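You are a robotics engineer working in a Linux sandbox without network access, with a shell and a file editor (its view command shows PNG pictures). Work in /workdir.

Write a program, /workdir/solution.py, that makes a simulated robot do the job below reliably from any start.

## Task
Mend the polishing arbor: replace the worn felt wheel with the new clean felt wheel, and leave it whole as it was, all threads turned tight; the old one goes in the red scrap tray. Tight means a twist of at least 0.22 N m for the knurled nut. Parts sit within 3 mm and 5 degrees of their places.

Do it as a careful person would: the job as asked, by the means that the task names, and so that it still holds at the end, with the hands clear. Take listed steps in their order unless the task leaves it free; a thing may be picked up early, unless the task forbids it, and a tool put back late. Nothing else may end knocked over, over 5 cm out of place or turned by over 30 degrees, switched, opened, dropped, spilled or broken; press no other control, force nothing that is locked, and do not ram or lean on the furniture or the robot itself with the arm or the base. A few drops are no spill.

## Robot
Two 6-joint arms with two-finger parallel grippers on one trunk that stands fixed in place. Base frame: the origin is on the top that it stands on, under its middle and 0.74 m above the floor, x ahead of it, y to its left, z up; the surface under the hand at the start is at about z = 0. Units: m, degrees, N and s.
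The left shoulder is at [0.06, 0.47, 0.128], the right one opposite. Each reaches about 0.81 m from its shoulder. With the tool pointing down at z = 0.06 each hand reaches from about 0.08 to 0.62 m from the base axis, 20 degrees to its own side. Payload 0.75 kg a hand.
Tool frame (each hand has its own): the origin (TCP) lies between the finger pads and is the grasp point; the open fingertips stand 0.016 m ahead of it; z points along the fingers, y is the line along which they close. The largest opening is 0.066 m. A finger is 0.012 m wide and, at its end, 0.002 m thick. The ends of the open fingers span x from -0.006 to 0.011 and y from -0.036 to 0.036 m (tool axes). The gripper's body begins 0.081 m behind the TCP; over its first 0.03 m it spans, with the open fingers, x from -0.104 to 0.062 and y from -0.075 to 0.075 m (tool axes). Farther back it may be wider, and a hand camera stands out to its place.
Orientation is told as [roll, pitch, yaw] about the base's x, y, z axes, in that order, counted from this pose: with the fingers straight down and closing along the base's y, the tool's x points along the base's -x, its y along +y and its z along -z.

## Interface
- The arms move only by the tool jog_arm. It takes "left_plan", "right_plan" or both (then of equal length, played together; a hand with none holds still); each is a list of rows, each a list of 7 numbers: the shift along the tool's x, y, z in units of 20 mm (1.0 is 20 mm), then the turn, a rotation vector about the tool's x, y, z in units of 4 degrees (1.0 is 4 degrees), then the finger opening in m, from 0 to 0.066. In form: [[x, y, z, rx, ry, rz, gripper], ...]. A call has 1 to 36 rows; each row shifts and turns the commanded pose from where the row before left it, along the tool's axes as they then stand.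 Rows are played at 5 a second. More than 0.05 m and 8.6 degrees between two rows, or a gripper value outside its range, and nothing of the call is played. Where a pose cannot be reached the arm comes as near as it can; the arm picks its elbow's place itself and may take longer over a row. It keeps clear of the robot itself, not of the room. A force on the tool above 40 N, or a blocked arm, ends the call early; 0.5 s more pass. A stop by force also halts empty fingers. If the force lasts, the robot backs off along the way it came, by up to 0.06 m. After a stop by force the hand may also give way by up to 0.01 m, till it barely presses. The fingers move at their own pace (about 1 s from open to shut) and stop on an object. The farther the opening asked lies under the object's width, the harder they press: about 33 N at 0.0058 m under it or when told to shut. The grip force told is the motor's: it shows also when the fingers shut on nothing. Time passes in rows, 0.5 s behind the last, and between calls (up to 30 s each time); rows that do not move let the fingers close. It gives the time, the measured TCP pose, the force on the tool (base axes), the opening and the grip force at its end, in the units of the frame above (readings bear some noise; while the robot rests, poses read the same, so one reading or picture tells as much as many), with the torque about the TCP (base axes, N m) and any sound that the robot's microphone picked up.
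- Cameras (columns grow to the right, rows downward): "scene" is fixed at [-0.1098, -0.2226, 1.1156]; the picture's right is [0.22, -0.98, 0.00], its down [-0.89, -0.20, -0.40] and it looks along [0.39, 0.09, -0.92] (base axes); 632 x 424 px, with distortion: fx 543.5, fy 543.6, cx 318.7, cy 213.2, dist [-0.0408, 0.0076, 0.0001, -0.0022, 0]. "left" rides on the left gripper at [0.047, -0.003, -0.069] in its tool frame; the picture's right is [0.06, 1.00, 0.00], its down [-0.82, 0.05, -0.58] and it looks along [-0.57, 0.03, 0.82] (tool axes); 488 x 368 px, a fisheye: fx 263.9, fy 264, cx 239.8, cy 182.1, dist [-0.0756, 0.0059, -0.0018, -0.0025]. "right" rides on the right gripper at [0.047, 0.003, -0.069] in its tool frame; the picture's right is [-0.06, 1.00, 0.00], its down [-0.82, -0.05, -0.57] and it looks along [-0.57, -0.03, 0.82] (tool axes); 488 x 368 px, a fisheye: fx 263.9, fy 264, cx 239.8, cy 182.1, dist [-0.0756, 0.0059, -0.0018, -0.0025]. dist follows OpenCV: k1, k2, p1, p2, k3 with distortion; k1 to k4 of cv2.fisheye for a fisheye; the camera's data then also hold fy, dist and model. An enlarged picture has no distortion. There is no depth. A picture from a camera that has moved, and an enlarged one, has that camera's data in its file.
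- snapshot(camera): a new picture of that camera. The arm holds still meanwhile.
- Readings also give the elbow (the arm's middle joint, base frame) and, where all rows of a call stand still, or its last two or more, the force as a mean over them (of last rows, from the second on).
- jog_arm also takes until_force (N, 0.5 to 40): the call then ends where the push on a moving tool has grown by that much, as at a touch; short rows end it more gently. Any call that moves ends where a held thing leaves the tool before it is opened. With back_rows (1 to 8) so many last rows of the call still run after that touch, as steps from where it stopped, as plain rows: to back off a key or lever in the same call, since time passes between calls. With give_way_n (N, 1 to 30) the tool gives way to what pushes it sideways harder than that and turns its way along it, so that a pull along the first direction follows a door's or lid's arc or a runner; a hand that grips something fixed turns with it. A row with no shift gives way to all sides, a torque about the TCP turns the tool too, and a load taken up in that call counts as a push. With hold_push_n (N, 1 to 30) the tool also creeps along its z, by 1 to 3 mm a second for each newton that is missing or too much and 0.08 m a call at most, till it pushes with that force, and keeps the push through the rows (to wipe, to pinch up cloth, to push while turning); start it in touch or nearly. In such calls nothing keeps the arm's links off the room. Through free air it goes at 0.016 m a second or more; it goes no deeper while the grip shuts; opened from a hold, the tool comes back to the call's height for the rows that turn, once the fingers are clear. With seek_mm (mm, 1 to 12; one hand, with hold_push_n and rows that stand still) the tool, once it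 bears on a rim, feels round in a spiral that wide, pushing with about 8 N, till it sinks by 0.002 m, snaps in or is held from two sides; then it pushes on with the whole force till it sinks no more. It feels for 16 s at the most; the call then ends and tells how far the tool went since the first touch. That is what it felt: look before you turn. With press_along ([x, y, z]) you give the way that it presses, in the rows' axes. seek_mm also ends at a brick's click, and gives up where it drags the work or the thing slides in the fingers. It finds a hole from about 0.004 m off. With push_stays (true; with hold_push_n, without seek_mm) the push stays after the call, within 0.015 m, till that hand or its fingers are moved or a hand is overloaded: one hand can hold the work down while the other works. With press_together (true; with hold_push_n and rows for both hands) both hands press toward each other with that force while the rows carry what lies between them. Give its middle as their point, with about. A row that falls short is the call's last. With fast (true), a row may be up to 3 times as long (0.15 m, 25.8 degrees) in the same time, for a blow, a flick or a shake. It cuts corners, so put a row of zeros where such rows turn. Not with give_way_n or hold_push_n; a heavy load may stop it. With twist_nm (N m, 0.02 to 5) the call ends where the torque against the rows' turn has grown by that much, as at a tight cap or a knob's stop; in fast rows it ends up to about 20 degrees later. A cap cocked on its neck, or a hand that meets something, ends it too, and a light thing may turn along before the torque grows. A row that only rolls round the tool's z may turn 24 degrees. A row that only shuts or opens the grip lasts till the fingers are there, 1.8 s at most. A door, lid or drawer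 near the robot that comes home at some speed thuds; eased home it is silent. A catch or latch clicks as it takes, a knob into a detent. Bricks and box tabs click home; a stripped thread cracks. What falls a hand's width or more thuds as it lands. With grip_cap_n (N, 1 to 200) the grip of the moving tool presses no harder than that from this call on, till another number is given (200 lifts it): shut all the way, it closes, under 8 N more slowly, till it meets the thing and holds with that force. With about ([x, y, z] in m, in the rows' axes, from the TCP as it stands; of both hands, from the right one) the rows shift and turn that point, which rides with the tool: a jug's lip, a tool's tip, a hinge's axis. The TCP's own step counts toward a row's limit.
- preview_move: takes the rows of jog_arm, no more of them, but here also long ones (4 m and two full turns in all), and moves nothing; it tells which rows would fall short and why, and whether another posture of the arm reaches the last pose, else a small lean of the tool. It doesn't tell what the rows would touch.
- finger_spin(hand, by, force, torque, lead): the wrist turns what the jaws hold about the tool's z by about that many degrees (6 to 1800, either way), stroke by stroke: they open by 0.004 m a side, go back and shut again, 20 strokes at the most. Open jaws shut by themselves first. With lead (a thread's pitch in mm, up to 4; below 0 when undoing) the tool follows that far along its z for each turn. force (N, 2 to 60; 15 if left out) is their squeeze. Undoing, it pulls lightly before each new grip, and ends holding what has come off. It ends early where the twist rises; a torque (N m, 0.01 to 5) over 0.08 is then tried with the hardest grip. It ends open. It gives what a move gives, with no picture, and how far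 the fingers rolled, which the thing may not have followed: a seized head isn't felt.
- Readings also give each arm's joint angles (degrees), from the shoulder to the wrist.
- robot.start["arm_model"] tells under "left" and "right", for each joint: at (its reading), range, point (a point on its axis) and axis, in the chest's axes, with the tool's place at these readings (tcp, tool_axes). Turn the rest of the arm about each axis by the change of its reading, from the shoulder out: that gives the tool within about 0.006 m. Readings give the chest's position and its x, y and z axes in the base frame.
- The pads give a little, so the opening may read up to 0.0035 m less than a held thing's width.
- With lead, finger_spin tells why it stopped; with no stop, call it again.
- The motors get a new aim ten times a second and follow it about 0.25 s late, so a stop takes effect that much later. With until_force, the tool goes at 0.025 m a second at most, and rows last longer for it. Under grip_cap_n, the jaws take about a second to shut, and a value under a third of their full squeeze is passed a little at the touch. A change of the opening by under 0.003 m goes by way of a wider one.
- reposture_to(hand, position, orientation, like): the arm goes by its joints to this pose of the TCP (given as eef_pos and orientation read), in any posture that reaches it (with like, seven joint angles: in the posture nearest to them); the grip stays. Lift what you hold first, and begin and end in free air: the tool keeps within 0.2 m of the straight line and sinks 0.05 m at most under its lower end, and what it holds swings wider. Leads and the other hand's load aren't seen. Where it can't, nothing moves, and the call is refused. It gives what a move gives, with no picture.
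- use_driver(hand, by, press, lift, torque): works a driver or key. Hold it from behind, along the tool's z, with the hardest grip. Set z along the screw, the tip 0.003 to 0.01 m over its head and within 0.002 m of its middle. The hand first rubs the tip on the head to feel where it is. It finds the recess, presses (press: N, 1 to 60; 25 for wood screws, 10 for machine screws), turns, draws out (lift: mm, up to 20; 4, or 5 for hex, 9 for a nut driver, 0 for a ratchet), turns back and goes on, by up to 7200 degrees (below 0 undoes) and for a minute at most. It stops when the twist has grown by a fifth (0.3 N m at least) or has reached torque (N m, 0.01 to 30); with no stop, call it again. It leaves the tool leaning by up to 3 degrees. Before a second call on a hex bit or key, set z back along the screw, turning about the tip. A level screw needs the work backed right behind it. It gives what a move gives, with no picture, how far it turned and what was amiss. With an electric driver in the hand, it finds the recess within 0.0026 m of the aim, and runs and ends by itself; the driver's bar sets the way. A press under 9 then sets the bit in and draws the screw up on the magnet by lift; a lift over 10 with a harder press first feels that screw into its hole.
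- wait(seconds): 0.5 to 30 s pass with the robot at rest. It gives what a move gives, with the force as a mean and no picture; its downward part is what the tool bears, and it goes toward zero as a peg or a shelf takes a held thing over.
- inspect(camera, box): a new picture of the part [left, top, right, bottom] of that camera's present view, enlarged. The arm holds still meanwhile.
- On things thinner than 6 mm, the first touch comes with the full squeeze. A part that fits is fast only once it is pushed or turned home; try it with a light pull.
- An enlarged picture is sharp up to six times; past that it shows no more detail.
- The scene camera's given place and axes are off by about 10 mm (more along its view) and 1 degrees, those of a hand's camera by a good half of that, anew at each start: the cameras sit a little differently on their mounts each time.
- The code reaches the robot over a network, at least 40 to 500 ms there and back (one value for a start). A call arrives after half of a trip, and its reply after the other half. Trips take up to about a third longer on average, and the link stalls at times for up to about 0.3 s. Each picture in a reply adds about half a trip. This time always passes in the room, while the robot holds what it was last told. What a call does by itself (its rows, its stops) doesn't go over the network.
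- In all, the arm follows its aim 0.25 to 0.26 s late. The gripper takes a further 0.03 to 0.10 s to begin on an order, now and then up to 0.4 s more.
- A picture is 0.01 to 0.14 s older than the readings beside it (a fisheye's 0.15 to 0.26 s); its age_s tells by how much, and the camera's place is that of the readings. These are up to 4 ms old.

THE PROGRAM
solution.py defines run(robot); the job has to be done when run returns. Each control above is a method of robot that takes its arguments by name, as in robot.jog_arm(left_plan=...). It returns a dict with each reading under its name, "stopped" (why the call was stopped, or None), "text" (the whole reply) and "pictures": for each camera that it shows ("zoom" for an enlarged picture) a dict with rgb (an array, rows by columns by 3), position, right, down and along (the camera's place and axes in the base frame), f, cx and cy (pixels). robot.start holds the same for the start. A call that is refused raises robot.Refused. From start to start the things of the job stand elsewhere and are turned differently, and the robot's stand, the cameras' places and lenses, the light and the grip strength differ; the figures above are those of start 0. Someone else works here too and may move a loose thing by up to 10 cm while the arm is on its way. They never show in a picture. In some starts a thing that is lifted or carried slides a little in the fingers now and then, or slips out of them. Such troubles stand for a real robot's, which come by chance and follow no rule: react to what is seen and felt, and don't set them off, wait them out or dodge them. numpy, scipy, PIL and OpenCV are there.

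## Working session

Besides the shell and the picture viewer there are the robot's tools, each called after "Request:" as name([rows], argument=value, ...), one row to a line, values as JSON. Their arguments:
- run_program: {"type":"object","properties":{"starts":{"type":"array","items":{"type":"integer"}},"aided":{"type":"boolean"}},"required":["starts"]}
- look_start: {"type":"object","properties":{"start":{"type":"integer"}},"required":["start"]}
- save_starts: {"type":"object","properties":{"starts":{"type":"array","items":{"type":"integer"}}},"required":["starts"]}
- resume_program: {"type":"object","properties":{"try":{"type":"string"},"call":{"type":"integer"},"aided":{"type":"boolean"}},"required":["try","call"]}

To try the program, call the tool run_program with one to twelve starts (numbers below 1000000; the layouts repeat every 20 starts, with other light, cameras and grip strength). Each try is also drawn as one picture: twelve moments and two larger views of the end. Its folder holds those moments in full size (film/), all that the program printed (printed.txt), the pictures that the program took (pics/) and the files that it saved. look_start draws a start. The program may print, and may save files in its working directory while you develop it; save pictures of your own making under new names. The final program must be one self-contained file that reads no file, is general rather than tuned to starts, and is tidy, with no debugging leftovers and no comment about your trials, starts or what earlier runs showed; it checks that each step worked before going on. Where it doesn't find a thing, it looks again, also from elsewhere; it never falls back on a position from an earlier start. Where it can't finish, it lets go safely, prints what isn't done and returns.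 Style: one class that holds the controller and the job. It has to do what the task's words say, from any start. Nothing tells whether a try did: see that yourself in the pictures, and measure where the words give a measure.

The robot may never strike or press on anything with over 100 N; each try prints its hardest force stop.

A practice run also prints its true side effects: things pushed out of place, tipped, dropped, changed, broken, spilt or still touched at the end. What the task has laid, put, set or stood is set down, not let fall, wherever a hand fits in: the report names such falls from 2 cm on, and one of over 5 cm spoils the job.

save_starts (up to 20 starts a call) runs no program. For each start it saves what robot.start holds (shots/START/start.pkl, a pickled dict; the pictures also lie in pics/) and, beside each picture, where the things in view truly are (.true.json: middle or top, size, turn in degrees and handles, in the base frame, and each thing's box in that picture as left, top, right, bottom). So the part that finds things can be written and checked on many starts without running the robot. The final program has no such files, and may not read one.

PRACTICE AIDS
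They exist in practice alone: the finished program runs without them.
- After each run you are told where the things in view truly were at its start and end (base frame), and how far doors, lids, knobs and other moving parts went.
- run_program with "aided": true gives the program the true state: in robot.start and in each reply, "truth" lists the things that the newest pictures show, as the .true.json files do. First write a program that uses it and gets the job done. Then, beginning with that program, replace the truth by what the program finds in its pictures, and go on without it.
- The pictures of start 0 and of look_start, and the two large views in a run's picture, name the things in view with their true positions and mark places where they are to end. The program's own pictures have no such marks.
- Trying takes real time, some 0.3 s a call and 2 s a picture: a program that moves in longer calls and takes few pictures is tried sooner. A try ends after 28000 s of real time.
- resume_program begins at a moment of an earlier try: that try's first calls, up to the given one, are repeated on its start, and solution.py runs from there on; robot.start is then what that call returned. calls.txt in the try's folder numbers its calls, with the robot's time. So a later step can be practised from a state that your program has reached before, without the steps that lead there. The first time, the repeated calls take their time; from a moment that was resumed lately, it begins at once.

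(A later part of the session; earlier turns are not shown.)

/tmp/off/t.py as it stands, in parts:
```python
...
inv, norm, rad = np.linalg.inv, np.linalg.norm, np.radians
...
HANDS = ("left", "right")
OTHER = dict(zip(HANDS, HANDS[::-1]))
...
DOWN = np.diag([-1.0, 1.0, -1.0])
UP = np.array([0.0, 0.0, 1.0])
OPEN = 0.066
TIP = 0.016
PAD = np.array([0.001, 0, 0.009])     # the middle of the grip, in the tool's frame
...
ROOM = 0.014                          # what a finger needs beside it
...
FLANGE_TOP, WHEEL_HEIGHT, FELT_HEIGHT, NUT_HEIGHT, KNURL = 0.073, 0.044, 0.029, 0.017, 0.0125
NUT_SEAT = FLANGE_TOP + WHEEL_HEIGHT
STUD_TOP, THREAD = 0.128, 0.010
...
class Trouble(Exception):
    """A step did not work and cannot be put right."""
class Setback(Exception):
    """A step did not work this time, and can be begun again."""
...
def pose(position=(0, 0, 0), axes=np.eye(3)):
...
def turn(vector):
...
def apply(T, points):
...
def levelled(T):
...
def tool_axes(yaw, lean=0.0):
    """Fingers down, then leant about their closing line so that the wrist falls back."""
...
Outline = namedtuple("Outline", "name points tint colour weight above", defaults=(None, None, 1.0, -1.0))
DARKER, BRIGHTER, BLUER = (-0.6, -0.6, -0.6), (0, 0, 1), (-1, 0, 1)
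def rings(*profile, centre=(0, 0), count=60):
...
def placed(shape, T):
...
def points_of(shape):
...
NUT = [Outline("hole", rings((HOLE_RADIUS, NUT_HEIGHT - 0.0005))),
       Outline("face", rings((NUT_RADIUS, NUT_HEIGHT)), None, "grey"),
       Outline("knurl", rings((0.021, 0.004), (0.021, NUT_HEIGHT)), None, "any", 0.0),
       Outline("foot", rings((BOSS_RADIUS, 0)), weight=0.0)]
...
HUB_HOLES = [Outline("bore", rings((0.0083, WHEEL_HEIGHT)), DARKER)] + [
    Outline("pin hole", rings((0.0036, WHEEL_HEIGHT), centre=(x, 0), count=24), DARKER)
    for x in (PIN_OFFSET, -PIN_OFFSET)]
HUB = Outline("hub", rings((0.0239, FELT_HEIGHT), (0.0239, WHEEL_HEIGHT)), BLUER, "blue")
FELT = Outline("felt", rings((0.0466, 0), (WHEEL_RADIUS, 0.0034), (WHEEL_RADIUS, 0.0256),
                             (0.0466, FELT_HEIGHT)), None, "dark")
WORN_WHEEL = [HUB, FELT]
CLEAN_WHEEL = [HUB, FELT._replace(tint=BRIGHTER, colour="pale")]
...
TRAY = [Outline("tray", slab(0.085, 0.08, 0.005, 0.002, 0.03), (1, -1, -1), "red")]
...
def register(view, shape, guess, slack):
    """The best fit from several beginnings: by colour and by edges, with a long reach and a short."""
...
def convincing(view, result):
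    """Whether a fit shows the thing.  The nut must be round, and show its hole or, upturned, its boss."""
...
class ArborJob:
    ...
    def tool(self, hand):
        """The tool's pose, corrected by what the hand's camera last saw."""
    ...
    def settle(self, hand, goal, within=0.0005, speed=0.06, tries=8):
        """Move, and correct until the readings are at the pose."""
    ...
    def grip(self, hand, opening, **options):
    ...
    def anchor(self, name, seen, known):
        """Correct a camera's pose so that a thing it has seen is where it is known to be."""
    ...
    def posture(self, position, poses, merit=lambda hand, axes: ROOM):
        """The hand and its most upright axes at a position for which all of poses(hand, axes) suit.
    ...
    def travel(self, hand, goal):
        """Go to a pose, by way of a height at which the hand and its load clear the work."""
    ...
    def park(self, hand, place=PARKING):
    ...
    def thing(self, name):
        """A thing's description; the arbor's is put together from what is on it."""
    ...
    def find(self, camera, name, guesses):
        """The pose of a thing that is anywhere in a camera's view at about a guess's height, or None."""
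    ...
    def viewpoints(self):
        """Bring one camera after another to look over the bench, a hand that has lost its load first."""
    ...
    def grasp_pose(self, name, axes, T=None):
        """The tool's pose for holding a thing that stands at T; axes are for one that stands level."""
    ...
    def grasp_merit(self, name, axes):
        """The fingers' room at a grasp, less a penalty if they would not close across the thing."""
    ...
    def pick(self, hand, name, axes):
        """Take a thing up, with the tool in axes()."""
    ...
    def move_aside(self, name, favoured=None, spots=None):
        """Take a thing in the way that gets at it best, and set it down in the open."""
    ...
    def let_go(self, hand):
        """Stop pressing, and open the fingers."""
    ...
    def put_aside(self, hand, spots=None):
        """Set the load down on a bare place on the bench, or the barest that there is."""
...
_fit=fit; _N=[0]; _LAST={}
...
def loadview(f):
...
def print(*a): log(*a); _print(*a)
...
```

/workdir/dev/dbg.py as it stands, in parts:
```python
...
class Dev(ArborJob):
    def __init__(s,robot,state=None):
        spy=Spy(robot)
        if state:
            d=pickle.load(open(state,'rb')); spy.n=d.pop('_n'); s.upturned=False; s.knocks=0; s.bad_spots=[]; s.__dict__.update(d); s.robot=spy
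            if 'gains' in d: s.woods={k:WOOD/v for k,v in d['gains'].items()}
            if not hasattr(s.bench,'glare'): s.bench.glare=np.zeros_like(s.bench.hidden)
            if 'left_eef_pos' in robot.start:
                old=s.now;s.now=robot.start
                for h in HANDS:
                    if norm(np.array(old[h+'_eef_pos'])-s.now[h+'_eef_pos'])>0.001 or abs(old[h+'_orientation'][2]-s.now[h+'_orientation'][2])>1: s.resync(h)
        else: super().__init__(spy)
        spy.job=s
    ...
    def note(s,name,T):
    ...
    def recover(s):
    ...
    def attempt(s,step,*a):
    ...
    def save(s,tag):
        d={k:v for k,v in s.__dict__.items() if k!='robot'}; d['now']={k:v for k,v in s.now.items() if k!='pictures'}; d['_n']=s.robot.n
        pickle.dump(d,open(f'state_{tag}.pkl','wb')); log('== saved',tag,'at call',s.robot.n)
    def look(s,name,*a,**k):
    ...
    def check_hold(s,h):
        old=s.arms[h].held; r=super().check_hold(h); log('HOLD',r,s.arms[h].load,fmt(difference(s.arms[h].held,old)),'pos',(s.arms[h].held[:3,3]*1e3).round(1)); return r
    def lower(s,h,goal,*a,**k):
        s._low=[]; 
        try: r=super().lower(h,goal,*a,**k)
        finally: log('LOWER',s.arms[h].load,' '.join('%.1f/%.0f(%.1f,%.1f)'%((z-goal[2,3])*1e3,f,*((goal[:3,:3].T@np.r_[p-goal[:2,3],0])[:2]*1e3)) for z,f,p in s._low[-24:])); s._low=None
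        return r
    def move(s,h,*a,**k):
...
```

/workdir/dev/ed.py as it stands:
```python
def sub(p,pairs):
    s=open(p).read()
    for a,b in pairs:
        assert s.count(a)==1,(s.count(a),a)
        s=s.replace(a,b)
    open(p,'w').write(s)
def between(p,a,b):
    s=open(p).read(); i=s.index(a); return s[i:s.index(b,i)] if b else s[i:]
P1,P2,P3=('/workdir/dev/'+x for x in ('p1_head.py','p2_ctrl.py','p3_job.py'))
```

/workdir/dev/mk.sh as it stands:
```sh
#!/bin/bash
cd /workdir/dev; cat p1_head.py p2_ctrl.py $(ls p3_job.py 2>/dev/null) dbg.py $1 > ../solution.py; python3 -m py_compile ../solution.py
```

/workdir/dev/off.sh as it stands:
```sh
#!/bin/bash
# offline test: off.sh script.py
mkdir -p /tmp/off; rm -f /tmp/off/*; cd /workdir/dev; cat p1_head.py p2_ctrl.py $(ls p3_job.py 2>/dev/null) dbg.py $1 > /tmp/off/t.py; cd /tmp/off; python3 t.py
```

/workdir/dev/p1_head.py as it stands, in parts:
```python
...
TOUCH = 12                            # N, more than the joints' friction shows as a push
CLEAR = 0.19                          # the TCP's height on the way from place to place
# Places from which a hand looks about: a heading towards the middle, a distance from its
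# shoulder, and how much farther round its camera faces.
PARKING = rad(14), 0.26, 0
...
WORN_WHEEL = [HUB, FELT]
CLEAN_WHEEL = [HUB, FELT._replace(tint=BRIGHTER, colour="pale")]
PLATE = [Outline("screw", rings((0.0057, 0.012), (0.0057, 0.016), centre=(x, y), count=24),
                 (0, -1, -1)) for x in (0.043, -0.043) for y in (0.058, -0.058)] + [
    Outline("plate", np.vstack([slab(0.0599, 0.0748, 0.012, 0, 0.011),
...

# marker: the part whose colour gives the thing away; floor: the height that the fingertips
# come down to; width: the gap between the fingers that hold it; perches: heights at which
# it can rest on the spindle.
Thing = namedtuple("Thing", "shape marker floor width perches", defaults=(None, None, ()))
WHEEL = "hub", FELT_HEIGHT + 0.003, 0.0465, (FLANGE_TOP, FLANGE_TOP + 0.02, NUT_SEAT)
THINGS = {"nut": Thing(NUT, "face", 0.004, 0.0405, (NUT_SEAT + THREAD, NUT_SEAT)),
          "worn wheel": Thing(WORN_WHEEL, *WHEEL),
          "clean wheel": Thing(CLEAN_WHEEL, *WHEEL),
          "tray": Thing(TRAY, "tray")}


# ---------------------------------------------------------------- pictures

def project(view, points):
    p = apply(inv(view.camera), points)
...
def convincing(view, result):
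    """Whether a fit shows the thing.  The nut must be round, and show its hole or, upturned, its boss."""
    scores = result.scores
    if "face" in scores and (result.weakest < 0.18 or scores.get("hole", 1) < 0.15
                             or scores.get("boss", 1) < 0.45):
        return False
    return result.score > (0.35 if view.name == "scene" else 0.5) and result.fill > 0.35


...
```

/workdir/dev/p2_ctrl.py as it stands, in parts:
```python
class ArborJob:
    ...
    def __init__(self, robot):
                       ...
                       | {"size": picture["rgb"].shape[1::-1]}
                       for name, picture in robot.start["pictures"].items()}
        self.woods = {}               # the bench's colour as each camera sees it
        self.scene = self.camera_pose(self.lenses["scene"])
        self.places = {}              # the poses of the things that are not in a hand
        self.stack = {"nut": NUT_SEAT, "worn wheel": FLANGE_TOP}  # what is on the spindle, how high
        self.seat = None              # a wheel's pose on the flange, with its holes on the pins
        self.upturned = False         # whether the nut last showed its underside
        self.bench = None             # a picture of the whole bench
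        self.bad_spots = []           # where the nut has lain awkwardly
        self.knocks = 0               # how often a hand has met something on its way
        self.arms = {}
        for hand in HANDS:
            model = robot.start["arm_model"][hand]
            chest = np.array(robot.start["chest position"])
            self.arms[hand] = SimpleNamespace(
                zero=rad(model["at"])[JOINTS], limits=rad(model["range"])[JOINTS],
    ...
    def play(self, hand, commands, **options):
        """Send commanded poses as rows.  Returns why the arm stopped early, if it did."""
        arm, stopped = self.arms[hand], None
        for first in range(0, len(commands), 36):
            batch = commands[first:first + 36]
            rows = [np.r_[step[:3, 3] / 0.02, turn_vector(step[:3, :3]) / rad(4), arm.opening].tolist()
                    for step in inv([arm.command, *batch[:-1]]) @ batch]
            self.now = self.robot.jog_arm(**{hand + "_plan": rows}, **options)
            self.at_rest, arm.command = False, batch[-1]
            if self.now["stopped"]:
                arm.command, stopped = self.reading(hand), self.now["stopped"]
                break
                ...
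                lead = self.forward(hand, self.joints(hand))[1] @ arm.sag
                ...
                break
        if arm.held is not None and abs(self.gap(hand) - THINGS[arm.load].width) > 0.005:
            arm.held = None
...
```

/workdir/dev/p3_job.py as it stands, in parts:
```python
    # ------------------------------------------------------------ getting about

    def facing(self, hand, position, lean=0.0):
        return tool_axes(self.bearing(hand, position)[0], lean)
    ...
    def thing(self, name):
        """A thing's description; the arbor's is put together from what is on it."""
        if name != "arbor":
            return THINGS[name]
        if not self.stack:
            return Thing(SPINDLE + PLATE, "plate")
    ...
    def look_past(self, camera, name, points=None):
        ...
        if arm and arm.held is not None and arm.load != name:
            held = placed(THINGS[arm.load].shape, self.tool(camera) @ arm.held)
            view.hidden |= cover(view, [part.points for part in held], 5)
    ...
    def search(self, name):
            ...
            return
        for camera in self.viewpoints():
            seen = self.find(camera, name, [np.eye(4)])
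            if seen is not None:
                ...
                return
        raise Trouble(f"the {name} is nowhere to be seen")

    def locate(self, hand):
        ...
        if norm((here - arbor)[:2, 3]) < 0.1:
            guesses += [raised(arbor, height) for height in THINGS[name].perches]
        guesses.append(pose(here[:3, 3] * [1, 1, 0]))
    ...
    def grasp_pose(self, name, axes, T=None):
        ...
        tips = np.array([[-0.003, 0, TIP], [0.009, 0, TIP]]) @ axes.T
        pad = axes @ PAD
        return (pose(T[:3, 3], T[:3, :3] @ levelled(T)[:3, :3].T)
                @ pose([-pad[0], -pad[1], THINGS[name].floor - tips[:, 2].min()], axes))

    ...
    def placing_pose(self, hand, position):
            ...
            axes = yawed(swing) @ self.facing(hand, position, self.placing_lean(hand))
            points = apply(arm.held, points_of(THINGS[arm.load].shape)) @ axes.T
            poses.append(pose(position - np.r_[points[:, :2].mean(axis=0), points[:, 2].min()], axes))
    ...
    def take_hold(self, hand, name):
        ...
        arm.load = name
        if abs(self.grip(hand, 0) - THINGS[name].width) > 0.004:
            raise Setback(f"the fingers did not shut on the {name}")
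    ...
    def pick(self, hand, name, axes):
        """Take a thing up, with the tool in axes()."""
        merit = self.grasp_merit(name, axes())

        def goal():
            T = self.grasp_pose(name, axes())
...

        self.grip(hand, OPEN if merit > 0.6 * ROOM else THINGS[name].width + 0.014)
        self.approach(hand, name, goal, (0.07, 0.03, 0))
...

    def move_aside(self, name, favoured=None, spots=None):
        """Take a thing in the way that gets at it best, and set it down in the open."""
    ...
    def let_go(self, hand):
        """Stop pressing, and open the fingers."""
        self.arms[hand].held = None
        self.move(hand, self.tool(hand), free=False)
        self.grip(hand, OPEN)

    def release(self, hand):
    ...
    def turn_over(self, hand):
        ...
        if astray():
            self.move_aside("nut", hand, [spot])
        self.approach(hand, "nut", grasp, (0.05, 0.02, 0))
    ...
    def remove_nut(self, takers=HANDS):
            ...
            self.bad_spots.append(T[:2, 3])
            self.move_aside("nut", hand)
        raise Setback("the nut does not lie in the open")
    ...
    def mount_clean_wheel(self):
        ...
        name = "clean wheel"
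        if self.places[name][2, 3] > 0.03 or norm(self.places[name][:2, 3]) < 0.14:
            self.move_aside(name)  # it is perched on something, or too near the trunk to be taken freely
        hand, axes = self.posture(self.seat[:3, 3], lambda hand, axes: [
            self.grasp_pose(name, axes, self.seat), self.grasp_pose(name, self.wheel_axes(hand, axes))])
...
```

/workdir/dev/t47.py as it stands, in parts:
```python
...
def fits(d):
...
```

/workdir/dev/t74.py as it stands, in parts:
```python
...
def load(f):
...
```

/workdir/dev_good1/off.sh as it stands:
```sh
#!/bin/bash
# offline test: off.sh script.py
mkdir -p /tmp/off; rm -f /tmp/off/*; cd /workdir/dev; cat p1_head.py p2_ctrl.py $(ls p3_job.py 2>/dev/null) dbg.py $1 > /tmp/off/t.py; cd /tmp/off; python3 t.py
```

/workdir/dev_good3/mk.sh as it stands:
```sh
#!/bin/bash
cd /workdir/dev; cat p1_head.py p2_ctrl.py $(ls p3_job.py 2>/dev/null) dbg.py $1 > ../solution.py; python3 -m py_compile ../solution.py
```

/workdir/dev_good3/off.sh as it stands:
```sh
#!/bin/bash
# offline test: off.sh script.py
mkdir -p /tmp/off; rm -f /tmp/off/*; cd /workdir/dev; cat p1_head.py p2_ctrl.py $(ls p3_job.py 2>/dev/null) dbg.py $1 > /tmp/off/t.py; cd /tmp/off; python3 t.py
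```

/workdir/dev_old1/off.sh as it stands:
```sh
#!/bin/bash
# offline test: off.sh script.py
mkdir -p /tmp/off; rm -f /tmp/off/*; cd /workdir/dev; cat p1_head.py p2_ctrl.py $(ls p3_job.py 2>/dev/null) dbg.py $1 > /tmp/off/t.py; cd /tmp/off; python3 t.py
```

```bash
cd /workdir/dev; grep -n "THINGS\[" p*.py | cut -c1-150; python3 - <<'EOF'
from ed import *
sub(P1,[
('''CLEAR = 0.19                          # the TCP's height on the way from place to place
''','''CLEAR = 0.19                          # the TCP's height on the way from place to place
MEETING = 0.29, 0, 0.29               # where one hand takes a thing from the other
'''),
('''PLATE = [Outline("screw"''','''UPTURNED_CLEAN_WHEEL, UPTURNED_WORN_WHEEL = (
    [HUB_HOLES[0]._replace(name="hole"), Outline("middle", rings((0.02, WHEEL_HEIGHT)), None, felt.colour, 0.0),
     *placed([felt, HUB._replace(colour=None, weight=0.0)], FLIP)] for _, felt in (CLEAN_WHEEL, WORN_WHEEL))
PLATE = [Outline("screw"'''),
('''CLEAN_WHEEL = [HUB, FELT._replace(tint=BRIGHTER, colour="pale")]
''','''CLEAN_WHEEL = [HUB, FELT._replace(tint=BRIGHTER, colour="pale")]
FLIP = pose(WHEEL_HEIGHT * UP, DOWN)  # turns a wheel over where it lies
'''),
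(between(P1,'# marker: the part whose','\n\n# ------------------------------'+'-'*34+' pictures'),
'''# marker: the part whose colour gives the thing away; floor: the height that the fingertips
# come down to; width: the gap between the fingers that hold it; perches: heights at which
# it can rest on the spindle; centre: where the tool has its axis; opening: the widest gap that fits.
Thing = namedtuple("Thing", "shape marker floor width perches centre opening",
                   defaults=(None, None, (), PAD, OPEN))
BY_HUB = "hub", FELT_HEIGHT + 0.003, 0.0465, (FLANGE_TOP, FLANGE_TOP + 0.02, NUT_SEAT)
BY_BORE_AND_RIM = "felt", WHEEL_HEIGHT - 0.007, 0.044, (), (0.0035, 0.0275, 0.013), 0.051
THINGS = {"nut": Thing(NUT, "face", 0.004, 0.0405, (NUT_SEAT + THREAD, NUT_SEAT)),
          "worn wheel": Thing(WORN_WHEEL, *BY_HUB),
          "clean wheel": Thing(CLEAN_WHEEL, *BY_HUB),
          "tray": Thing(TRAY, "tray")}
HUB_DOWN = {"worn wheel": Thing(UPTURNED_WORN_WHEEL, *BY_BORE_AND_RIM),
            "clean wheel": Thing(UPTURNED_CLEAN_WHEEL, *BY_BORE_AND_RIM)}
'''),
('''    if "face" in scores and (result.weakest < 0.18 or scores.get("hole", 1) < 0.15
                             or scores.get("boss", 1) < 0.45):
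        return False
''','''    if scores.get("hole", 1) < 0.15 or scores.get("boss", 1) < 0.45 or "face" in scores and result.weakest < 0.18:
        return False
'''),
])
sub(P2,[
('''        self.bench = None ''','''        self.hub_down = set()         # the wheels that have fallen on their hubs
        self.bench = None '''),
('THINGS[arm.load].width','self.thing(arm.load).width'),
])
sub(P3,[
('''        """A thing's description; the arbor's is put together from what is on it."""
        if name != "arbor":
            return THINGS[name]
''','''        """A thing's description, the way up that it is; the arbor's is put together from what is on it."""
        if name != "arbor":
            return (HUB_DOWN if name in self.hub_down else THINGS)[name]
'''),
('placed(THINGS[arm.load].shape','placed(self.thing(arm.load).shape'),
(between(P3,'        for camera in self.viewpoints():\n','        raise Trouble(f"the {name} is nowhere'),
'''        for camera, _ in ((camera, side) for camera in self.viewpoints() for side in range(1 + (name in HUB_DOWN))):
            seen = self.find(camera, name, [np.eye(4)])
            if seen is not None:
                eye = self.eye(camera)[:3, 3]
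                foot = eye + (seen[:3, 3] - eye) * eye[2] / (eye[2] - seen[2, 3])
                self.places[name] = pose(foot, levelled(seen)[:3, :3])
                if name != "arbor":
                    self.note(name, seen if camera in HANDS else self.places[name])
                elif camera == "scene":
                    self.anchor(camera, seen, self.places[name])
                return
            self.hub_down ^= {name} & HUB_DOWN.keys()  # a wheel may lie the other way up
'''),
('for height in THINGS[name].perches','for height in self.thing(name).perches'),
('pad = axes @ PAD','pad = axes @ self.thing(name).centre'),
('THINGS[name].floor - tips','self.thing(name).floor - tips'),
('points_of(THINGS[arm.load].shape)','points_of(self.thing(arm.load).shape)'),
('abs(self.grip(hand, 0) - THINGS[name].width)','abs(self.grip(hand, 0) - self.thing(name).width)'),
('''        merit = self.grasp_merit(name, axes())

''','''        thing, merit = self.thing(name), self.grasp_merit(name, axes())

'''),
('self.grip(hand, OPEN if merit > 0.6 * ROOM else THINGS[name].width + 0.014)',
 'self.grip(hand, min(thing.opening, OPEN if merit > 0.6 * ROOM else thing.width + 0.014))'),
(between(P3,'    def move_aside(','    def lower('),
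'''    def take_up(self, name, favoured=None):
        """Take a thing up in the way that gets at it best.  Returns the hand that has it."""
        hand, axes = self.posture(
            self.places[name][:3, 3], lambda _, axes: [self.grasp_pose(name, axes)],
            lambda hand, axes: self.grasp_merit(name, axes) - 0.003 * (favoured == OTHER[hand]))
        self.pick(hand, name, lambda: axes)
        return hand

    def hand_over(self, name):
        """Right a wheel that lies hub down: one hand holds it out sideways, the other takes the hub."""
        giver = self.take_up(name)
        taker, upright = OTHER[giver], THINGS[name]
        level = {hand: tool_axes(-np.sign(arm.points[1, 1]) * np.pi / 2, np.pi / 2)
                 for hand, arm in self.arms.items()}

        def before_hub(distance):
            return pose(apply(wheel, UP * (upright.floor + TIP + distance)),
                        turn(np.cross(wheel[:3, 2], level[taker][:, 2])) @ level[taker])

        self.park(giver)
        self.travel(giver, pose(MEETING, level[giver]))
        self.check_hold(giver)
        wheel = self.tool(giver) @ self.arms[giver].held @ FLIP
        self.grip(taker, OPEN)
        try:
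            for distance in (0.1, 0.05, 0.02, 0.02, 0):
                self.settle(taker, before_hub(distance), 0.002, 0.1)
                view = self.look(taker, apply(wheel, points_of(upright.shape)))
                result = register(view, upright.shape, wheel, (0.02, 0.1, 0.1))
                if not convincing(view, result):
                    raise Setback(f"the {name} cannot be made out in the other hand")
                wheel = result.pose
            self.settle(taker, before_hub(0), 0.001)
            if abs(self.grip(taker, 0) - upright.width) > 0.004:
                raise Setback(f"the other hand does not get hold of the {name}")
        except Setback:
            self.grip(taker, OPEN)
            self.move(taker, before_hub(0.1))
            self.park(taker)
            raise
        self.arms[taker].load, self.arms[taker].held = name, inv(self.tool(taker)) @ wheel
        self.let_go(giver)
        self.arms[giver].load = None
        self.hub_down.remove(name)
        self.move(giver, self.tool(giver) @ pose(-0.06 * UP))
        self.park(giver)
        self.park(taker)
        self.put_aside(taker)

'''),
('''        self.arms[hand].held = None
        self.move(hand, self.tool(hand), free=False)
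        self.grip(hand, OPEN)
''','''        self.arms[hand].held = None
        self.move(hand, self.tool(hand), free=False)
        self.grip(hand, self.thing(self.arms[hand].load).opening)
'''),
('self.move_aside("nut", hand, [spot])','self.put_aside(self.take_up("nut", hand), [spot])'),
('self.move_aside("nut", hand)','self.put_aside(self.take_up("nut", hand))'),
('''        if self.places[name][2, 3] > 0.03 or norm(self.places[name][:2, 3]) < 0.14:
            self.move_aside(name)  # it is perched on something, or too near the trunk to be taken freely
''','''        if name in self.hub_down:
            self.hand_over(name)
        if self.places[name][2, 3] > 0.03 or norm(self.places[name][:2, 3]) < 0.14:
            self.put_aside(self.take_up(name))  # it is perched on something, or too near the trunk
'''),
])
sub('dbg.py',[('s.bad_spots=[];','s.bad_spots=[]; s.hub_down=set();')])
EOF
cat > e30.py <<'EOF'
def run(robot):
    s=Dev(robot,'/workdir/runs/063_start7115/state_recover187.pkl')
    s.recover()
    s.attempt(s.mount_clean_wheel)
EOF
./mk.sh e30.py; grep -n "THINGS\[" p*.py | cut -c1-150
```

```text
p2_ctrl.py:133:        if arm.held is not None and abs(self.gap(hand) - THINGS[arm.load].width) > 0.005:
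p3_job.py:80:            return THINGS[name]
p3_job.py:85:            shape += placed(THINGS[part].shape, pose(UP * self.stack[part]))
p3_job.py:102:            held = placed(THINGS[arm.load].shape, self.tool(camera) @ arm.held)
p3_job.py:214:            guesses += [raised(arbor, height) for height in THINGS[name].perches]
p3_job.py:249:                @ pose([-pad[0], -pad[1], THINGS[name].floor - tips[:, 2].min()], axes))
p3_job.py:272:            points = apply(arm.held, points_of(THINGS[arm.load].shape)) @ axes.T
p3_job.py:300:        if abs(self.grip(hand, 0) - THINGS[name].width) > 0.004:
p3_job.py:322:        self.grip(hand, OPEN if merit > 0.6 * ROOM else THINGS[name].width + 0.014)
p3_job.py:398:        return pose(position + UP * (THINGS["nut"].floor + TIP), yawed(roll) @ self.facing(hand, position))
p3_job.py:85:            shape += placed(THINGS[part].shape, pose(UP * self.stack[part]))
p3_job.py:344:        taker, upright = OTHER[giver], THINGS[name]
p3_job.py:440:        return pose(position + UP * (THINGS["nut"].floor + TIP), yawed(roll) @ self.facing(hand, position))
```

Request:
resume_program(try="063_start7115", call=187)

```text
start 7115: the program crashed; ended at 936 s after 502 calls; force stops 0; side effects: felt new is still touched; picture: runs/064_start7115/film.png
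truly, at the start (base frame, m): clean felt wheel middle [0.106, 0.134, 0.022], turned -170.0 degrees; knurled nut middle [0.205, -0.03, 0.126], turned -90.0 degrees; worn felt wheel middle [0.205, -0.03, 0.095], turned -90.0 degrees; felt scrap top [0.21, -0.26, 0.004], turned -93.0 degrees; leaflet middle [0.482, 0.013, 0.133], turned -99.0 degrees; red scrap tray middle [0.21, -0.26, 0.015], turned -93.0 degrees
truly, at the end (base frame, m): clean felt wheel middle [0.3, -0.042, 0.287], turned 172.0 degrees; knurled nut middle [0.037, -0.205, 0.009], turned -86.0 degrees; worn felt wheel middle [0.216, -0.268, 0.026], turned -111.0 degrees; felt scrap top [0.21, -0.26, 0.004], turned -93.0 degrees; leaflet middle [0.482, 0.013, 0.133], turned -99.0 degrees; red scrap tray middle [0.21, -0.26, 0.015], turned -93.0 degrees
Setback: the fingers do not get round the clean wheel.
Setback: the hand was stopped on its way.
Setback: the clean wheel cannot be made out in the other hand.
Setback: the clean wheel cannot be made out in the other hand.
Setback: the clean wheel cannot be made out in the other hand.
Setback: the fingers do not get round the clean wheel.
Setback: the clean wheel cannot be made out in the other hand.
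Setback: the clean wheel cannot be made out in the other hand.
Setback: the clean wheel cannot be made out in the other hand.
Setback: the clean wheel cannot be made out in the other hand.
Traceback (most recent call last):
  File "solution.py", line 1588, in run
    s.attempt(s.mount_clean_wheel)
    ~~~~~~~~~^^^^^^^^^^^^^^^^^^^^^
  File "solution.py", line 1550, in attempt
    log('STEP',step.__name__); super().attempt(step,*a); a or s.save(step.__name__)
                               ~~~~~~~~~~~~~~~^^^^^^^^^
  File "solution.py", line 1468, in attempt
    raise Trouble("there were too many setbacks")
<run_path>.Trouble: there were too many setbacks
```

```bash
cd /workdir/runs/064_start7115; grep -v -E "^CREEP" log.txt | awk '/fit v/{ if($2!=last && best) print bl; if($2!=last){best=0}; last=$2; if($3+0>=best){best=$3+0.001; bl=$0}; next} {if(best) print bl; best=0; print}' | cut -c1-190 | sed -n 14,125p
```

```text
   fit v202 0.11 hub:0.10 felt:0.12 fill 0.00 moved mm   1.0   3.8   9.8 deg  -4.7  -4.4   0.8
   fit v203 0.52 hub:0.19 felt:0.73 fill 0.00 moved mm   1.1 -19.2 -14.2 deg   8.4   1.8   2.6
#204 285s jog_ar l 20  [307.2 403.7 245.4] [-1.6, -1.9, -19.4] F [7.0, -1.9, 3.5] M 0.04 g 0.0657 0.1 
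   fit v206 0.67 hub:0.74 felt:0.64 fill 0.00 moved mm   3.6  -1.5  -9.4 deg   0.5  -0.6 -16.1
   fit v207 0.77 hole:0.81 felt:0.75 fill 0.89 moved mm   1.5   1.2 -11.7 deg   0.2  -0.1 -25.7
   fit v208 0.89 hole:0.87 felt:0.89 fill 0.81 moved mm  -2.5  -3.3  12.5 deg   0.5  -0.7  -0.3
NOTE clean wheel [109.1  84.6   0. ] tilt 0.0 yaw 25.8  
STEP mount_clean_wheel
#209 290s jog_ar l 3  [306.7 403.7 245.1] [-1.7, -1.9, -19.4] F [3.6, -1.3, 0.2] M -0.01 g 0.0507 0.0 
#210 296s jog_ar l 26  [ 81.8 101.1 186.4] [0.7, -2.3, -148.2] F [-0.5, 8.5, -3.1] M 0.03 g 0.0507 0.1 
#211 297s jog_ar l 3  [ 86.4  96.6 127.4] [1.2, -2.8, -148.2] F [0.5, -1.0, 3.8] M -0.01 g 0.0507 0.0 
   fit v213 0.84 hole:0.64 felt:0.88 fill 0.78 moved mm  -3.6  -2.7   1.1 deg  -1.0   0.7  -0.5
NOTE clean wheel [105.5  81.8   1. ] tilt 1.5 yaw 26.0  
#214 300s jog_ar l 2  [84.8 95.8 86. ] [0.8, -4.3, -148.4] F [0.4, -1.8, 4.2] M -0.01 g 0.0507 0.0 
   fit v216 0.79 hole:0.17 felt:0.91 fill 0.78 moved mm   0.8   0.4   0.2 deg   0.4  -0.1   0.7
NOTE clean wheel [106.3  81.9   1. ] tilt 1.7 yaw 26.2  
#217 303s jog_ar l 2  [83.7 98.6 53.8] [1.2, -4.8, -148.3] F [-0.2, -1.8, 3.8] M -0.04 g 0.0507 0.0 
   fit v219 0.78 felt:0.82 fill 0.85 moved mm  -0.0   0.0  -0.0 deg   1.0  -0.1  -0.2
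   fit v220 0.75 felt:0.78 fill 0.72 moved mm   2.9   0.2   0.3 deg   1.0  -0.0   4.6
   fit v221 0.77 felt:0.81 fill 0.85 moved mm   0.0   0.0  -0.0 deg  -0.0   0.0   0.7
   fit v220 0.24 hole:0.06 felt:0.30 fill 0.51 moved mm  -0.0  33.7  10.0 deg   1.2  -0.2   7.3
   fit v222 0.08 felt:0.08 fill 0.80 moved mm  -1.0   2.9  -3.4 deg   2.0   0.1 -12.3
#223 307s jog_ar l 2  [ 83.1 101.2  89.4] [1.4, -4.6, -148.3] F [-0.3, 0.5, -5.9] M 0.02 g 0.0507 0.1 
   fit v225 0.79 hole:0.26 felt:0.90 fill 0.79 moved mm   0.6   2.1   0.3 deg   0.6  -0.1   0.4
NOTE clean wheel [106.9  83.8   1.1] tilt 1.6 yaw 26.6  
#226 311s jog_ar l 5  [82.8 94.9 60.6] [2.0, -5.4, -148.3] F [-0.6, 2.2, 16.2] M 0.01 g 0.0498 0.0 
Setback: the fingers do not get round the clean wheel.
RECOVER
== saved recover226 at call 226
#227 312s jog_ar l 3  [82.9 94.9 60.5] [2.1, -5.4, -148.3] F [-1.0, 1.5, 15.8] M 0.05 g 0.0501 0.0 
#228 313s jog_ar l 3  [ 82.   95.6 121. ] [1.3, -5.0, -138.9] F [-0.4, -0.1, -5.1] M 0.01 g 0.0507 0.0 
   fit v230 0.84 bore:0.80 pin hole:0.71 hole:0.80 felt:0.88 fill 0.79 moved mm   0.0  -0.2  -0.1 deg  -0.4  -0.0  -0.2
NOTE clean wheel [107.   83.2   1.1] tilt 1.5 yaw 26.7  
#231 316s jog_ar l 2  [83.  93.1 86.3] [1.6, -4.9, -138.4] F [-0.4, -1.7, 3.7] M -0.02 g 0.0507 0.1 
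   fit v233 0.79 hole:0.29 felt:0.89 fill 0.80 moved mm   0.0   0.0   0.0 deg   0.5  -0.0   0.4
NOTE clean wheel [107.2  83.7   0.9] tilt 1.6 yaw 26.8  
#234 319s jog_ar l 2  [80.9 92.2 61. ] [1.8, -5.2, -138.3] F [0.0, 4.1, 20.7] M -0.05 g 0.051 1.3 
Setback: the hand was stopped on its way.
RECOVER
== saved recover234 at call 234
#235 320s jog_ar l 3  [80.9 92.1 61. ] [1.9, -5.2, -138.5] F [0.0, 5.3, 20.7] M 0.01 g 0.051 1.4 
#236 322s jog_ar l 3  [ 79.8  98.5 121.3] [1.1, -4.5, -138.4] F [0.0, -0.3, -4.7] M 0.01 g 0.0506 0.0 
   fit v238 0.82 hole:0.48 felt:0.89 fill 0.80 moved mm   0.1  -1.2   0.3 deg   0.6   0.1   0.3
NOTE clean wheel [107.4  82.3   1. ] tilt 1.5 yaw 26.4  
#239 325s jog_ar l 2  [79.7 91.  85.9] [1.5, -5.1, -138.4] F [0.0, -1.5, 3.3] M -0.01 g 0.0506 0.1 
   fit v241 0.78 hole:0.31 felt:0.87 fill 0.80 moved mm  -0.0   0.7  -0.0 deg   0.5   0.0  -0.1
NOTE clean wheel [107.4  82.8   0.8] tilt 1.6 yaw 26.7  
#242 328s jog_ar l 2  [81.  94.4 54.9] [1.9, -4.7, -138.5] F [-0.9, -1.2, 4.2] M 0.06 g 0.0506 0.1 
   fit v244 0.76 felt:0.81 fill 0.83 moved mm   0.2   0.7   0.4 deg   1.0   0.2   0.9
   fit v245 0.73 hole:0.07 felt:0.76 fill 0.67 moved mm  10.5  -4.6   0.5 deg   0.9   0.3  10.8
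   fit v246 0.72 felt:0.76 fill 0.82 moved mm   0.0  -0.1   0.1 deg   0.1   0.0   1.9
#247 331s jog_ar l 2  [83.  97.1 91.9] [1.1, -4.3, -138.7] F [-1.2, 0.6, -5.4] M 0.03 g 0.0506 0.0 
   fit v249 0.77 hole:0.30 felt:0.86 fill 0.80 moved mm  -0.0   0.5   0.4 deg   0.6   0.2   0.6
NOTE clean wheel [107.4  83.    0.9] tilt 1.6 yaw 26.6  
#250 335s jog_ar l 5  [82.6 92.6 56.8] [1.5, -5.1, -138.4] F [0.4, -0.8, 3.9] M -0.01 g 0.0506 0.1 
#254 339s jog_ar l 3  [80.8 96.3 53.5] [1.5, -4.3, -138.8] F [0.2, -3.2, 0.0] M 0.02 g 0.0435 32.9 
#255 342s jog_ar l 12  [ 78.8  98.3 117.5] [0.8, -4.3, -138.8] F [-0.2, -0.2, -7.6] M 0.0 g 0.0437 32.9 
#256 343s jog_ar l 5  [ 75.3 100.7 183.2] [0.3, -3.8, -139.1] F [-0.2, -1.3, -7.6] M -0.01 g 0.0437 32.5 
#257 349s jog_ar l 24  [307.8 401.7 239.8] [-1.7, -0.9, -19.7] F [2.1, -1.2, -5.8] M 0.02 g 0.0437 32.5 
#258 354s jog_ar l 23  [279.6  -8.4 291.1] [123.2, -89.5, 140.2] F [-5.0, 6.3, -1.5] M 0.16 g 0.0431 31.7 
   fit v260 0.25 hole:0.33 felt:0.24 fill 0.33 moved mm   1.8   0.2   2.3 deg  -3.6   2.8   2.4
HOLD False clean wheel mm   0.0   0.0   0.0 deg   0.0   0.0   0.0 pos [ 5.7 28.7 53. ]
#261 357s jog_ar r 3  [ 311.  -406.9  239.2] [-1.4, -4.5, 15.2] F [0.2, 0.0, 0.2] M -0.01 g 0.0663 0.0 
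#262 363s jog_ar r 24  [ 311.3 -159.7  272.7] [-105.0, -85.5, -165.2] F [-6.1, -2.6, -0.1] M -0.15 g 0.0663 0.0 
   fit v265 0.03 hub:0.03 felt:0.03 fill 0.33 moved mm   5.4   7.0   3.6 deg   5.9   2.5 -13.7
#266 366s jog_ar r 3  [ 309.9 -160.2  276.6] [-113.2, -84.9, -157.0] F [6.6, 2.6, -1.1] M -0.15 g 0.0663 0.1 
#268 373s jog_ar r 24  [ 309.4 -408.5  233.6] [-1.6, -2.9, 15.1] F [-3.9, -1.0, -3.8] M 0.09 g 0.0663 0.1 
Setback: the clean wheel cannot be made out in the other hand.
RECOVER
== saved recover268 at call 268
#269 378s jog_ar l 19  [191.6 175.4 191.2] [0.9, -4.0, -65.2] F [-1.8, 5.5, -4.6] M 0.0 g 0.0433 31.7 
#270 379s jog_ar l 3  [193.3 174.2 126.7] [0.8, -4.6, -64.9] F [-0.3, -1.6, 3.6] M -0.04 g 0.0433 32.4 
   fit v273 0.89 hole:0.07 felt:0.91 fill 0.74 moved mm  -0.5  -0.9  -0.0 deg  -0.8  -0.3   1.2
HOLD False clean wheel mm   0.0   0.0   0.0 deg   0.0   0.0   0.0 pos [ 5.7 28.7 53. ]
#274 382s jog_ar l 3  [193.5 175.2  70.4] [0.7, -4.1, -64.8] F [-0.3, -0.4, 2.7] M -0.01 g 0.0433 31.2 
LOWER clean wheel 14.5/3(-0.8,-0.3) 10.6/0(0.1,0.2) 8.8/3(0.5,-0.2) 5.9/3(-0.4,0.1) 2.6/3(0.0,0.3) 0.8/9(-0.2,0.0)
NOTE clean wheel [220.  199.9   0.9] tilt 0.1 yaw 100.6  
#282 390s jog_ar l 3  [192.9 177.2  53.9] [0.8, -3.9, -64.8] F [2.1, -4.3, 1.2] M 0.04 g 0.0515 0.1 
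#283 391s jog_ar l 5  [191.5 180.3  89.4] [0.7, -3.5, -64.7] F [0.2, 0.3, -5.3] M 0.0 g 0.0515 0.1 
   fit v285 0.80 hole:0.21 felt:0.92 fill 0.76 moved mm  -0.0  -0.0  -0.0 deg   0.0   0.2  -1.8
NOTE clean wheel [221.2 202.2   0. ] tilt 0.8 yaw 97.7  
#286 394s jog_ar l 3  [191.7 179.8  90.5] [0.7, -3.7, -64.7] F [0.3, -0.8, -4.7] M 0.03 g 0.0515 0.0 
#287 395s jog_ar l 2  [194.2 180.7 121. ] [1.3, -1.1, -64.4] F [-0.2, -0.7, -5.7] M 0.04 g 0.0515 0.0 
   fit v289 0.84 hole:0.48 felt:0.91 fill 0.80 moved mm  -1.0  -0.1   0.2 deg   0.1   1.1   0.8
NOTE clean wheel [220.3 202.1   0. ] tilt 0.2 yaw 97.9  
#290 398s jog_ar l 2  [195.8 175.8  86.6] [0.6, -1.0, -64.5] F [0.1, -0.6, 2.9] M 0.0 g 0.0515 0.0 
   fit v292 0.81 hole:0.31 felt:0.91 fill 0.76 moved mm  -0.0  -0.0   0.0 deg  -0.1   0.6   0.3
NOTE clean wheel [220.6 202.2  -0.2] tilt 0.4 yaw 97.9  
#293 401s jog_ar l 2  [196.1 178.9  53.3] [0.9, -0.7, -64.4] F [0.2, -0.8, 3.7] M 0.02 g 0.0515 0.0 
   fit v295 0.85 felt:0.91 fill 0.81 moved mm  -0.0  -0.2   0.4 deg  -0.0   1.0  -0.0
   fit v296 0.85 hole:0.07 felt:0.90 fill 0.80 moved mm   0.5   0.7   0.4 deg  -0.1   0.9  -0.1
   fit v297 0.85 hole:0.07 felt:0.91 fill 0.81 moved mm   0.0   0.0   0.0 deg   0.1   0.0  -0.5
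   fit v296 0.50 felt:0.71 fill 0.94 moved mm  -8.6  25.8   4.4 deg   0.9  22.0 -10.4
   fit v298 0.37 felt:0.73 fill 0.71 moved mm  -0.3   2.5  -2.3 deg  -0.6   2.0   4.9
#299 406s jog_ar l 2  [192.9 181.   89.7] [0.8, -0.4, -64.3] F [0.1, 0.3, -5.8] M 0.0 g 0.0515 0.1 
   fit v301 0.81 hole:0.32 felt:0.91 fill 0.76 moved mm  -1.2   1.4   0.5 deg  -0.0   0.8  -0.0
NOTE clean wheel [219.7 203.7   0. ] tilt 0.3 yaw 98.2  
#302 409s jog_ar l 5  [194.5 179.   54.7] [1.1, -0.8, -64.4] F [-1.1, -0.4, 7.2] M 0.03 g 0.0515 0.0 
#307 414s jog_ar l 3  [193.7 180.5  53. ] [0.8, -0.7, -64.6] F [1.3, -4.1, 4.3] M 0.01 g 0.0438 33.1 
#308 417s jog_ar l 11  [192.2 183.  119. ] [0.5, -0.1, -64.5] F [-0.2, -0.7, -7.2] M 0.0 g 0.0438 32.7 
#309 418s jog_ar l 3  [191.9 184.5 184.8] [0.3, 0.4, -65.0] F [0.3, -1.0, -6.2] M -0.03 g 0.0438 32.5 
#310 421s jog_ar l 12  [307.9 401.1 238. ] [-1.3, -0.2, -19.5] F [0.0, -0.9, -6.5] M 0.0 g 0.0433 32.6 
#311 427s jog_ar l 24  [277.2  -6.1 289.1] [36.4, -89.7, -133.3] F [-4.4, 6.3, -1.5] M 0.14 g 0.0437 32.8 
   fit v313 0.25 hole:0.47 felt:0.22 fill 0.00 moved mm  -0.2  -0.4   0.5 deg   0.1  -0.2  -2.3
HOLD False clean wheel mm   0.0   0.0   0.0 deg   0.0   0.0   0.0 pos [ 3.8 27.3 53.2]
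#314 430s jog_ar r 3  [ 310.6 -408.1  235. ] [-1.7, -2.9, 15.1] F [-0.9, 0.5, 0.3] M -0.01 g 0.0663 0.0 
#315 435s jog_ar r 23  [ 302.5 -160.   278.9] [-72.6, -85.2, 162.1] F [-5.6, -1.9, 0.1] M -0.16 g 0.0663 0.1 
   fit v318 0.03 hub:0.03 felt:0.03 fill 0.19 moved mm   4.3 -18.4  -3.0 deg  -4.5   1.5  -6.9
#319 439s jog_ar r 3  [ 304.5 -158.5  279.6] [-76.5, -85.6, 166.4] F [-4.6, -1.4, 0.4] M -0.12 g 0.0663 0.1 
#321 446s jog_ar r 23  [ 309.9 -406.2  234.6] [-1.8, -3.0, 15.4] F [-3.7, -0.5, -3.9] M 0.03 g 0.0663 0.1 
Setback: the clean wheel cannot be made out in the other hand.
RECOVER
```

```bash
cd /workdir/runs/064_start7115; python3 /workdir/mos.py 3 480 v213_left.png v216_left.png v219_left.png v260_left.png v265_right.png v318_right.png
```

```text
(no output)
```

View /workdir/pics/v.png

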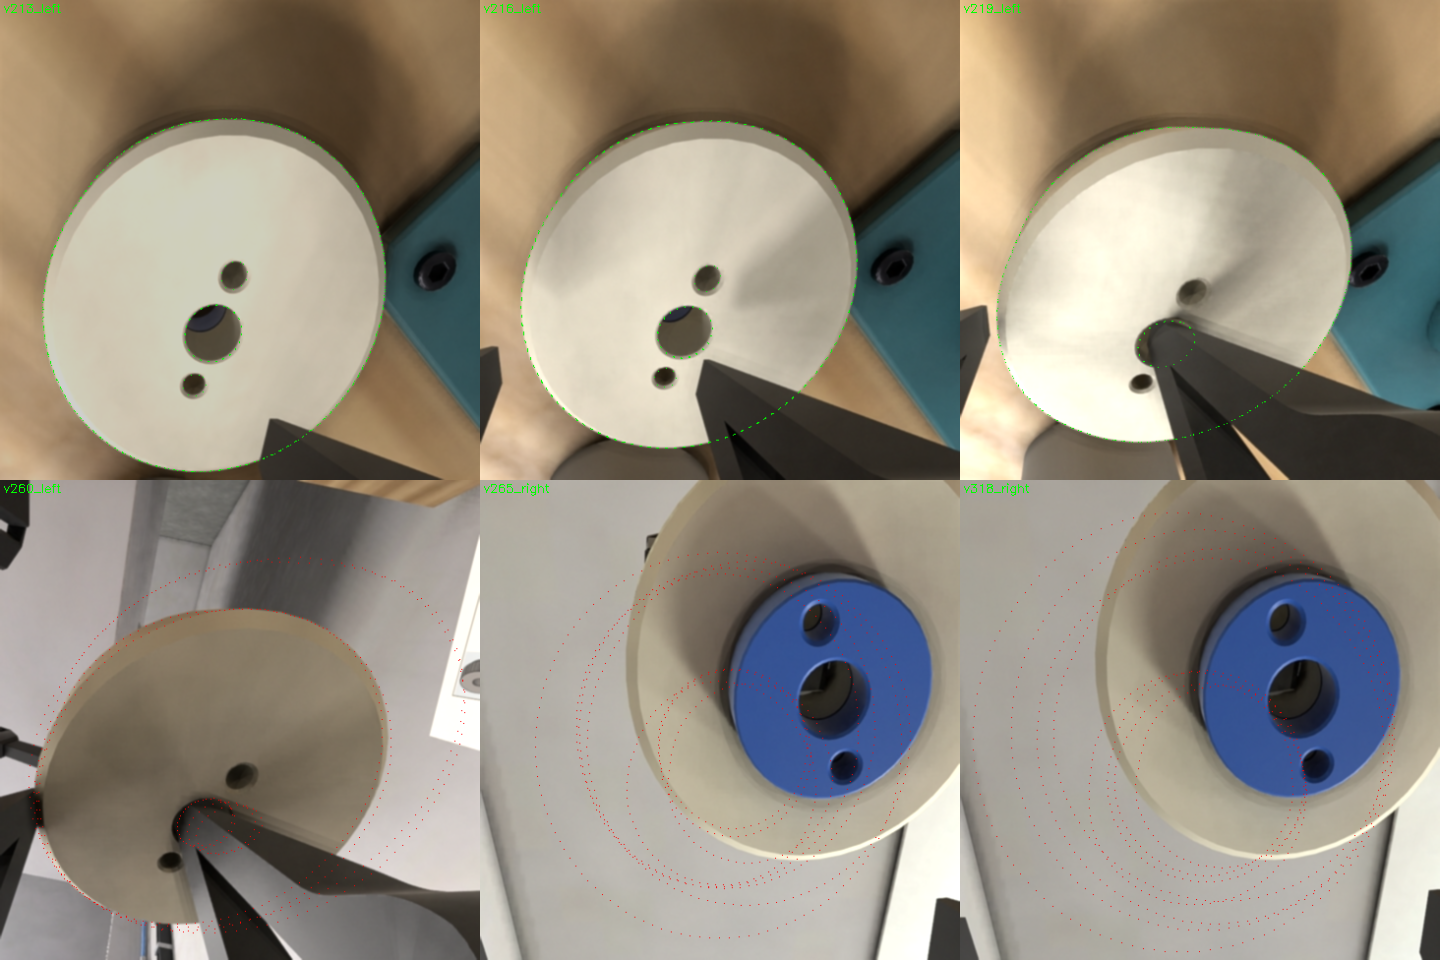

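```bash
cd /workdir/dev; cat > t76.py <<'EOF'
R='/workdir/runs/064_start7115/'
F={}
with open(R+'fits.pkl','rb') as f:
    while True:
        try: x=pickle.load(f)
        except EOFError: break
        if x[-1]>F.get(x[0],(0,0))[1]: F[x[0]]=(x[-2],x[-1])
for n in (213,216,230,233,289,292):
    v=loadview(R+f'v{n}.pkl'); v.n=n; out=[]
    for r,z in product((0.0078,0.0081,0.0084,0.0087,0.009),(0.044,)):
        sh=[Outline('hole',rings((r,z)),DARKER)]+UPTURNED_CLEAN_WHEEL[1:]
        res=_fit(v,sh,F[n][0],6,(0.02,0.1,0.1)); out.append('%.1f:%.2f/%.2f'%(r*1e3,res.scores['hole'],res.scores['felt']))
    print(n,*out)
d=pickle.load(open(R+'state_recover268.pkl','rb'))
shape=[HUB,FELT._replace(colour=None)]
EOF
./off.sh t76.py; cd /workdir/runs/064_start7115; python3 - <<'EOF'
import cv2,numpy as np
a=cv2.imread('v216_left.png'); b=cv2.imread('v292_left.png')
c=lambda im,x,y: cv2.resize(im[y-80:y+80,x-80:x+80],(640,640),interpolation=cv2.INTER_CUBIC)
cv2.imwrite('/workdir/pics/v.png',np.hstack([c(a,207,335),c(b,207,335)]))
EOF
```

```text
213 7.8:0.36/0.91 8.1:0.57/0.85 8.4:0.44/0.88 8.7:0.57/0.88 9.0:0.41/0.88
216 7.8:0.41/0.92 8.1:0.24/0.92 8.4:0.24/0.92 8.7:0.68/0.91 9.0:0.53/0.92
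230 7.8:0.38/0.86 8.1:0.50/0.86 8.4:0.43/0.87 8.7:0.53/0.90 9.0:0.43/0.89
233 7.8:0.44/0.88 8.1:0.27/0.85 8.4:0.29/0.89 8.7:0.55/0.88 9.0:0.59/0.86
289 7.8:0.42/0.91 8.1:0.60/0.88 8.4:0.41/0.90 8.7:0.19/0.91 9.0:0.30/0.91
292 7.8:0.47/0.91 8.1:0.37/0.92 8.4:0.30/0.92 8.7:0.25/0.92 9.0:0.33/0.92
```

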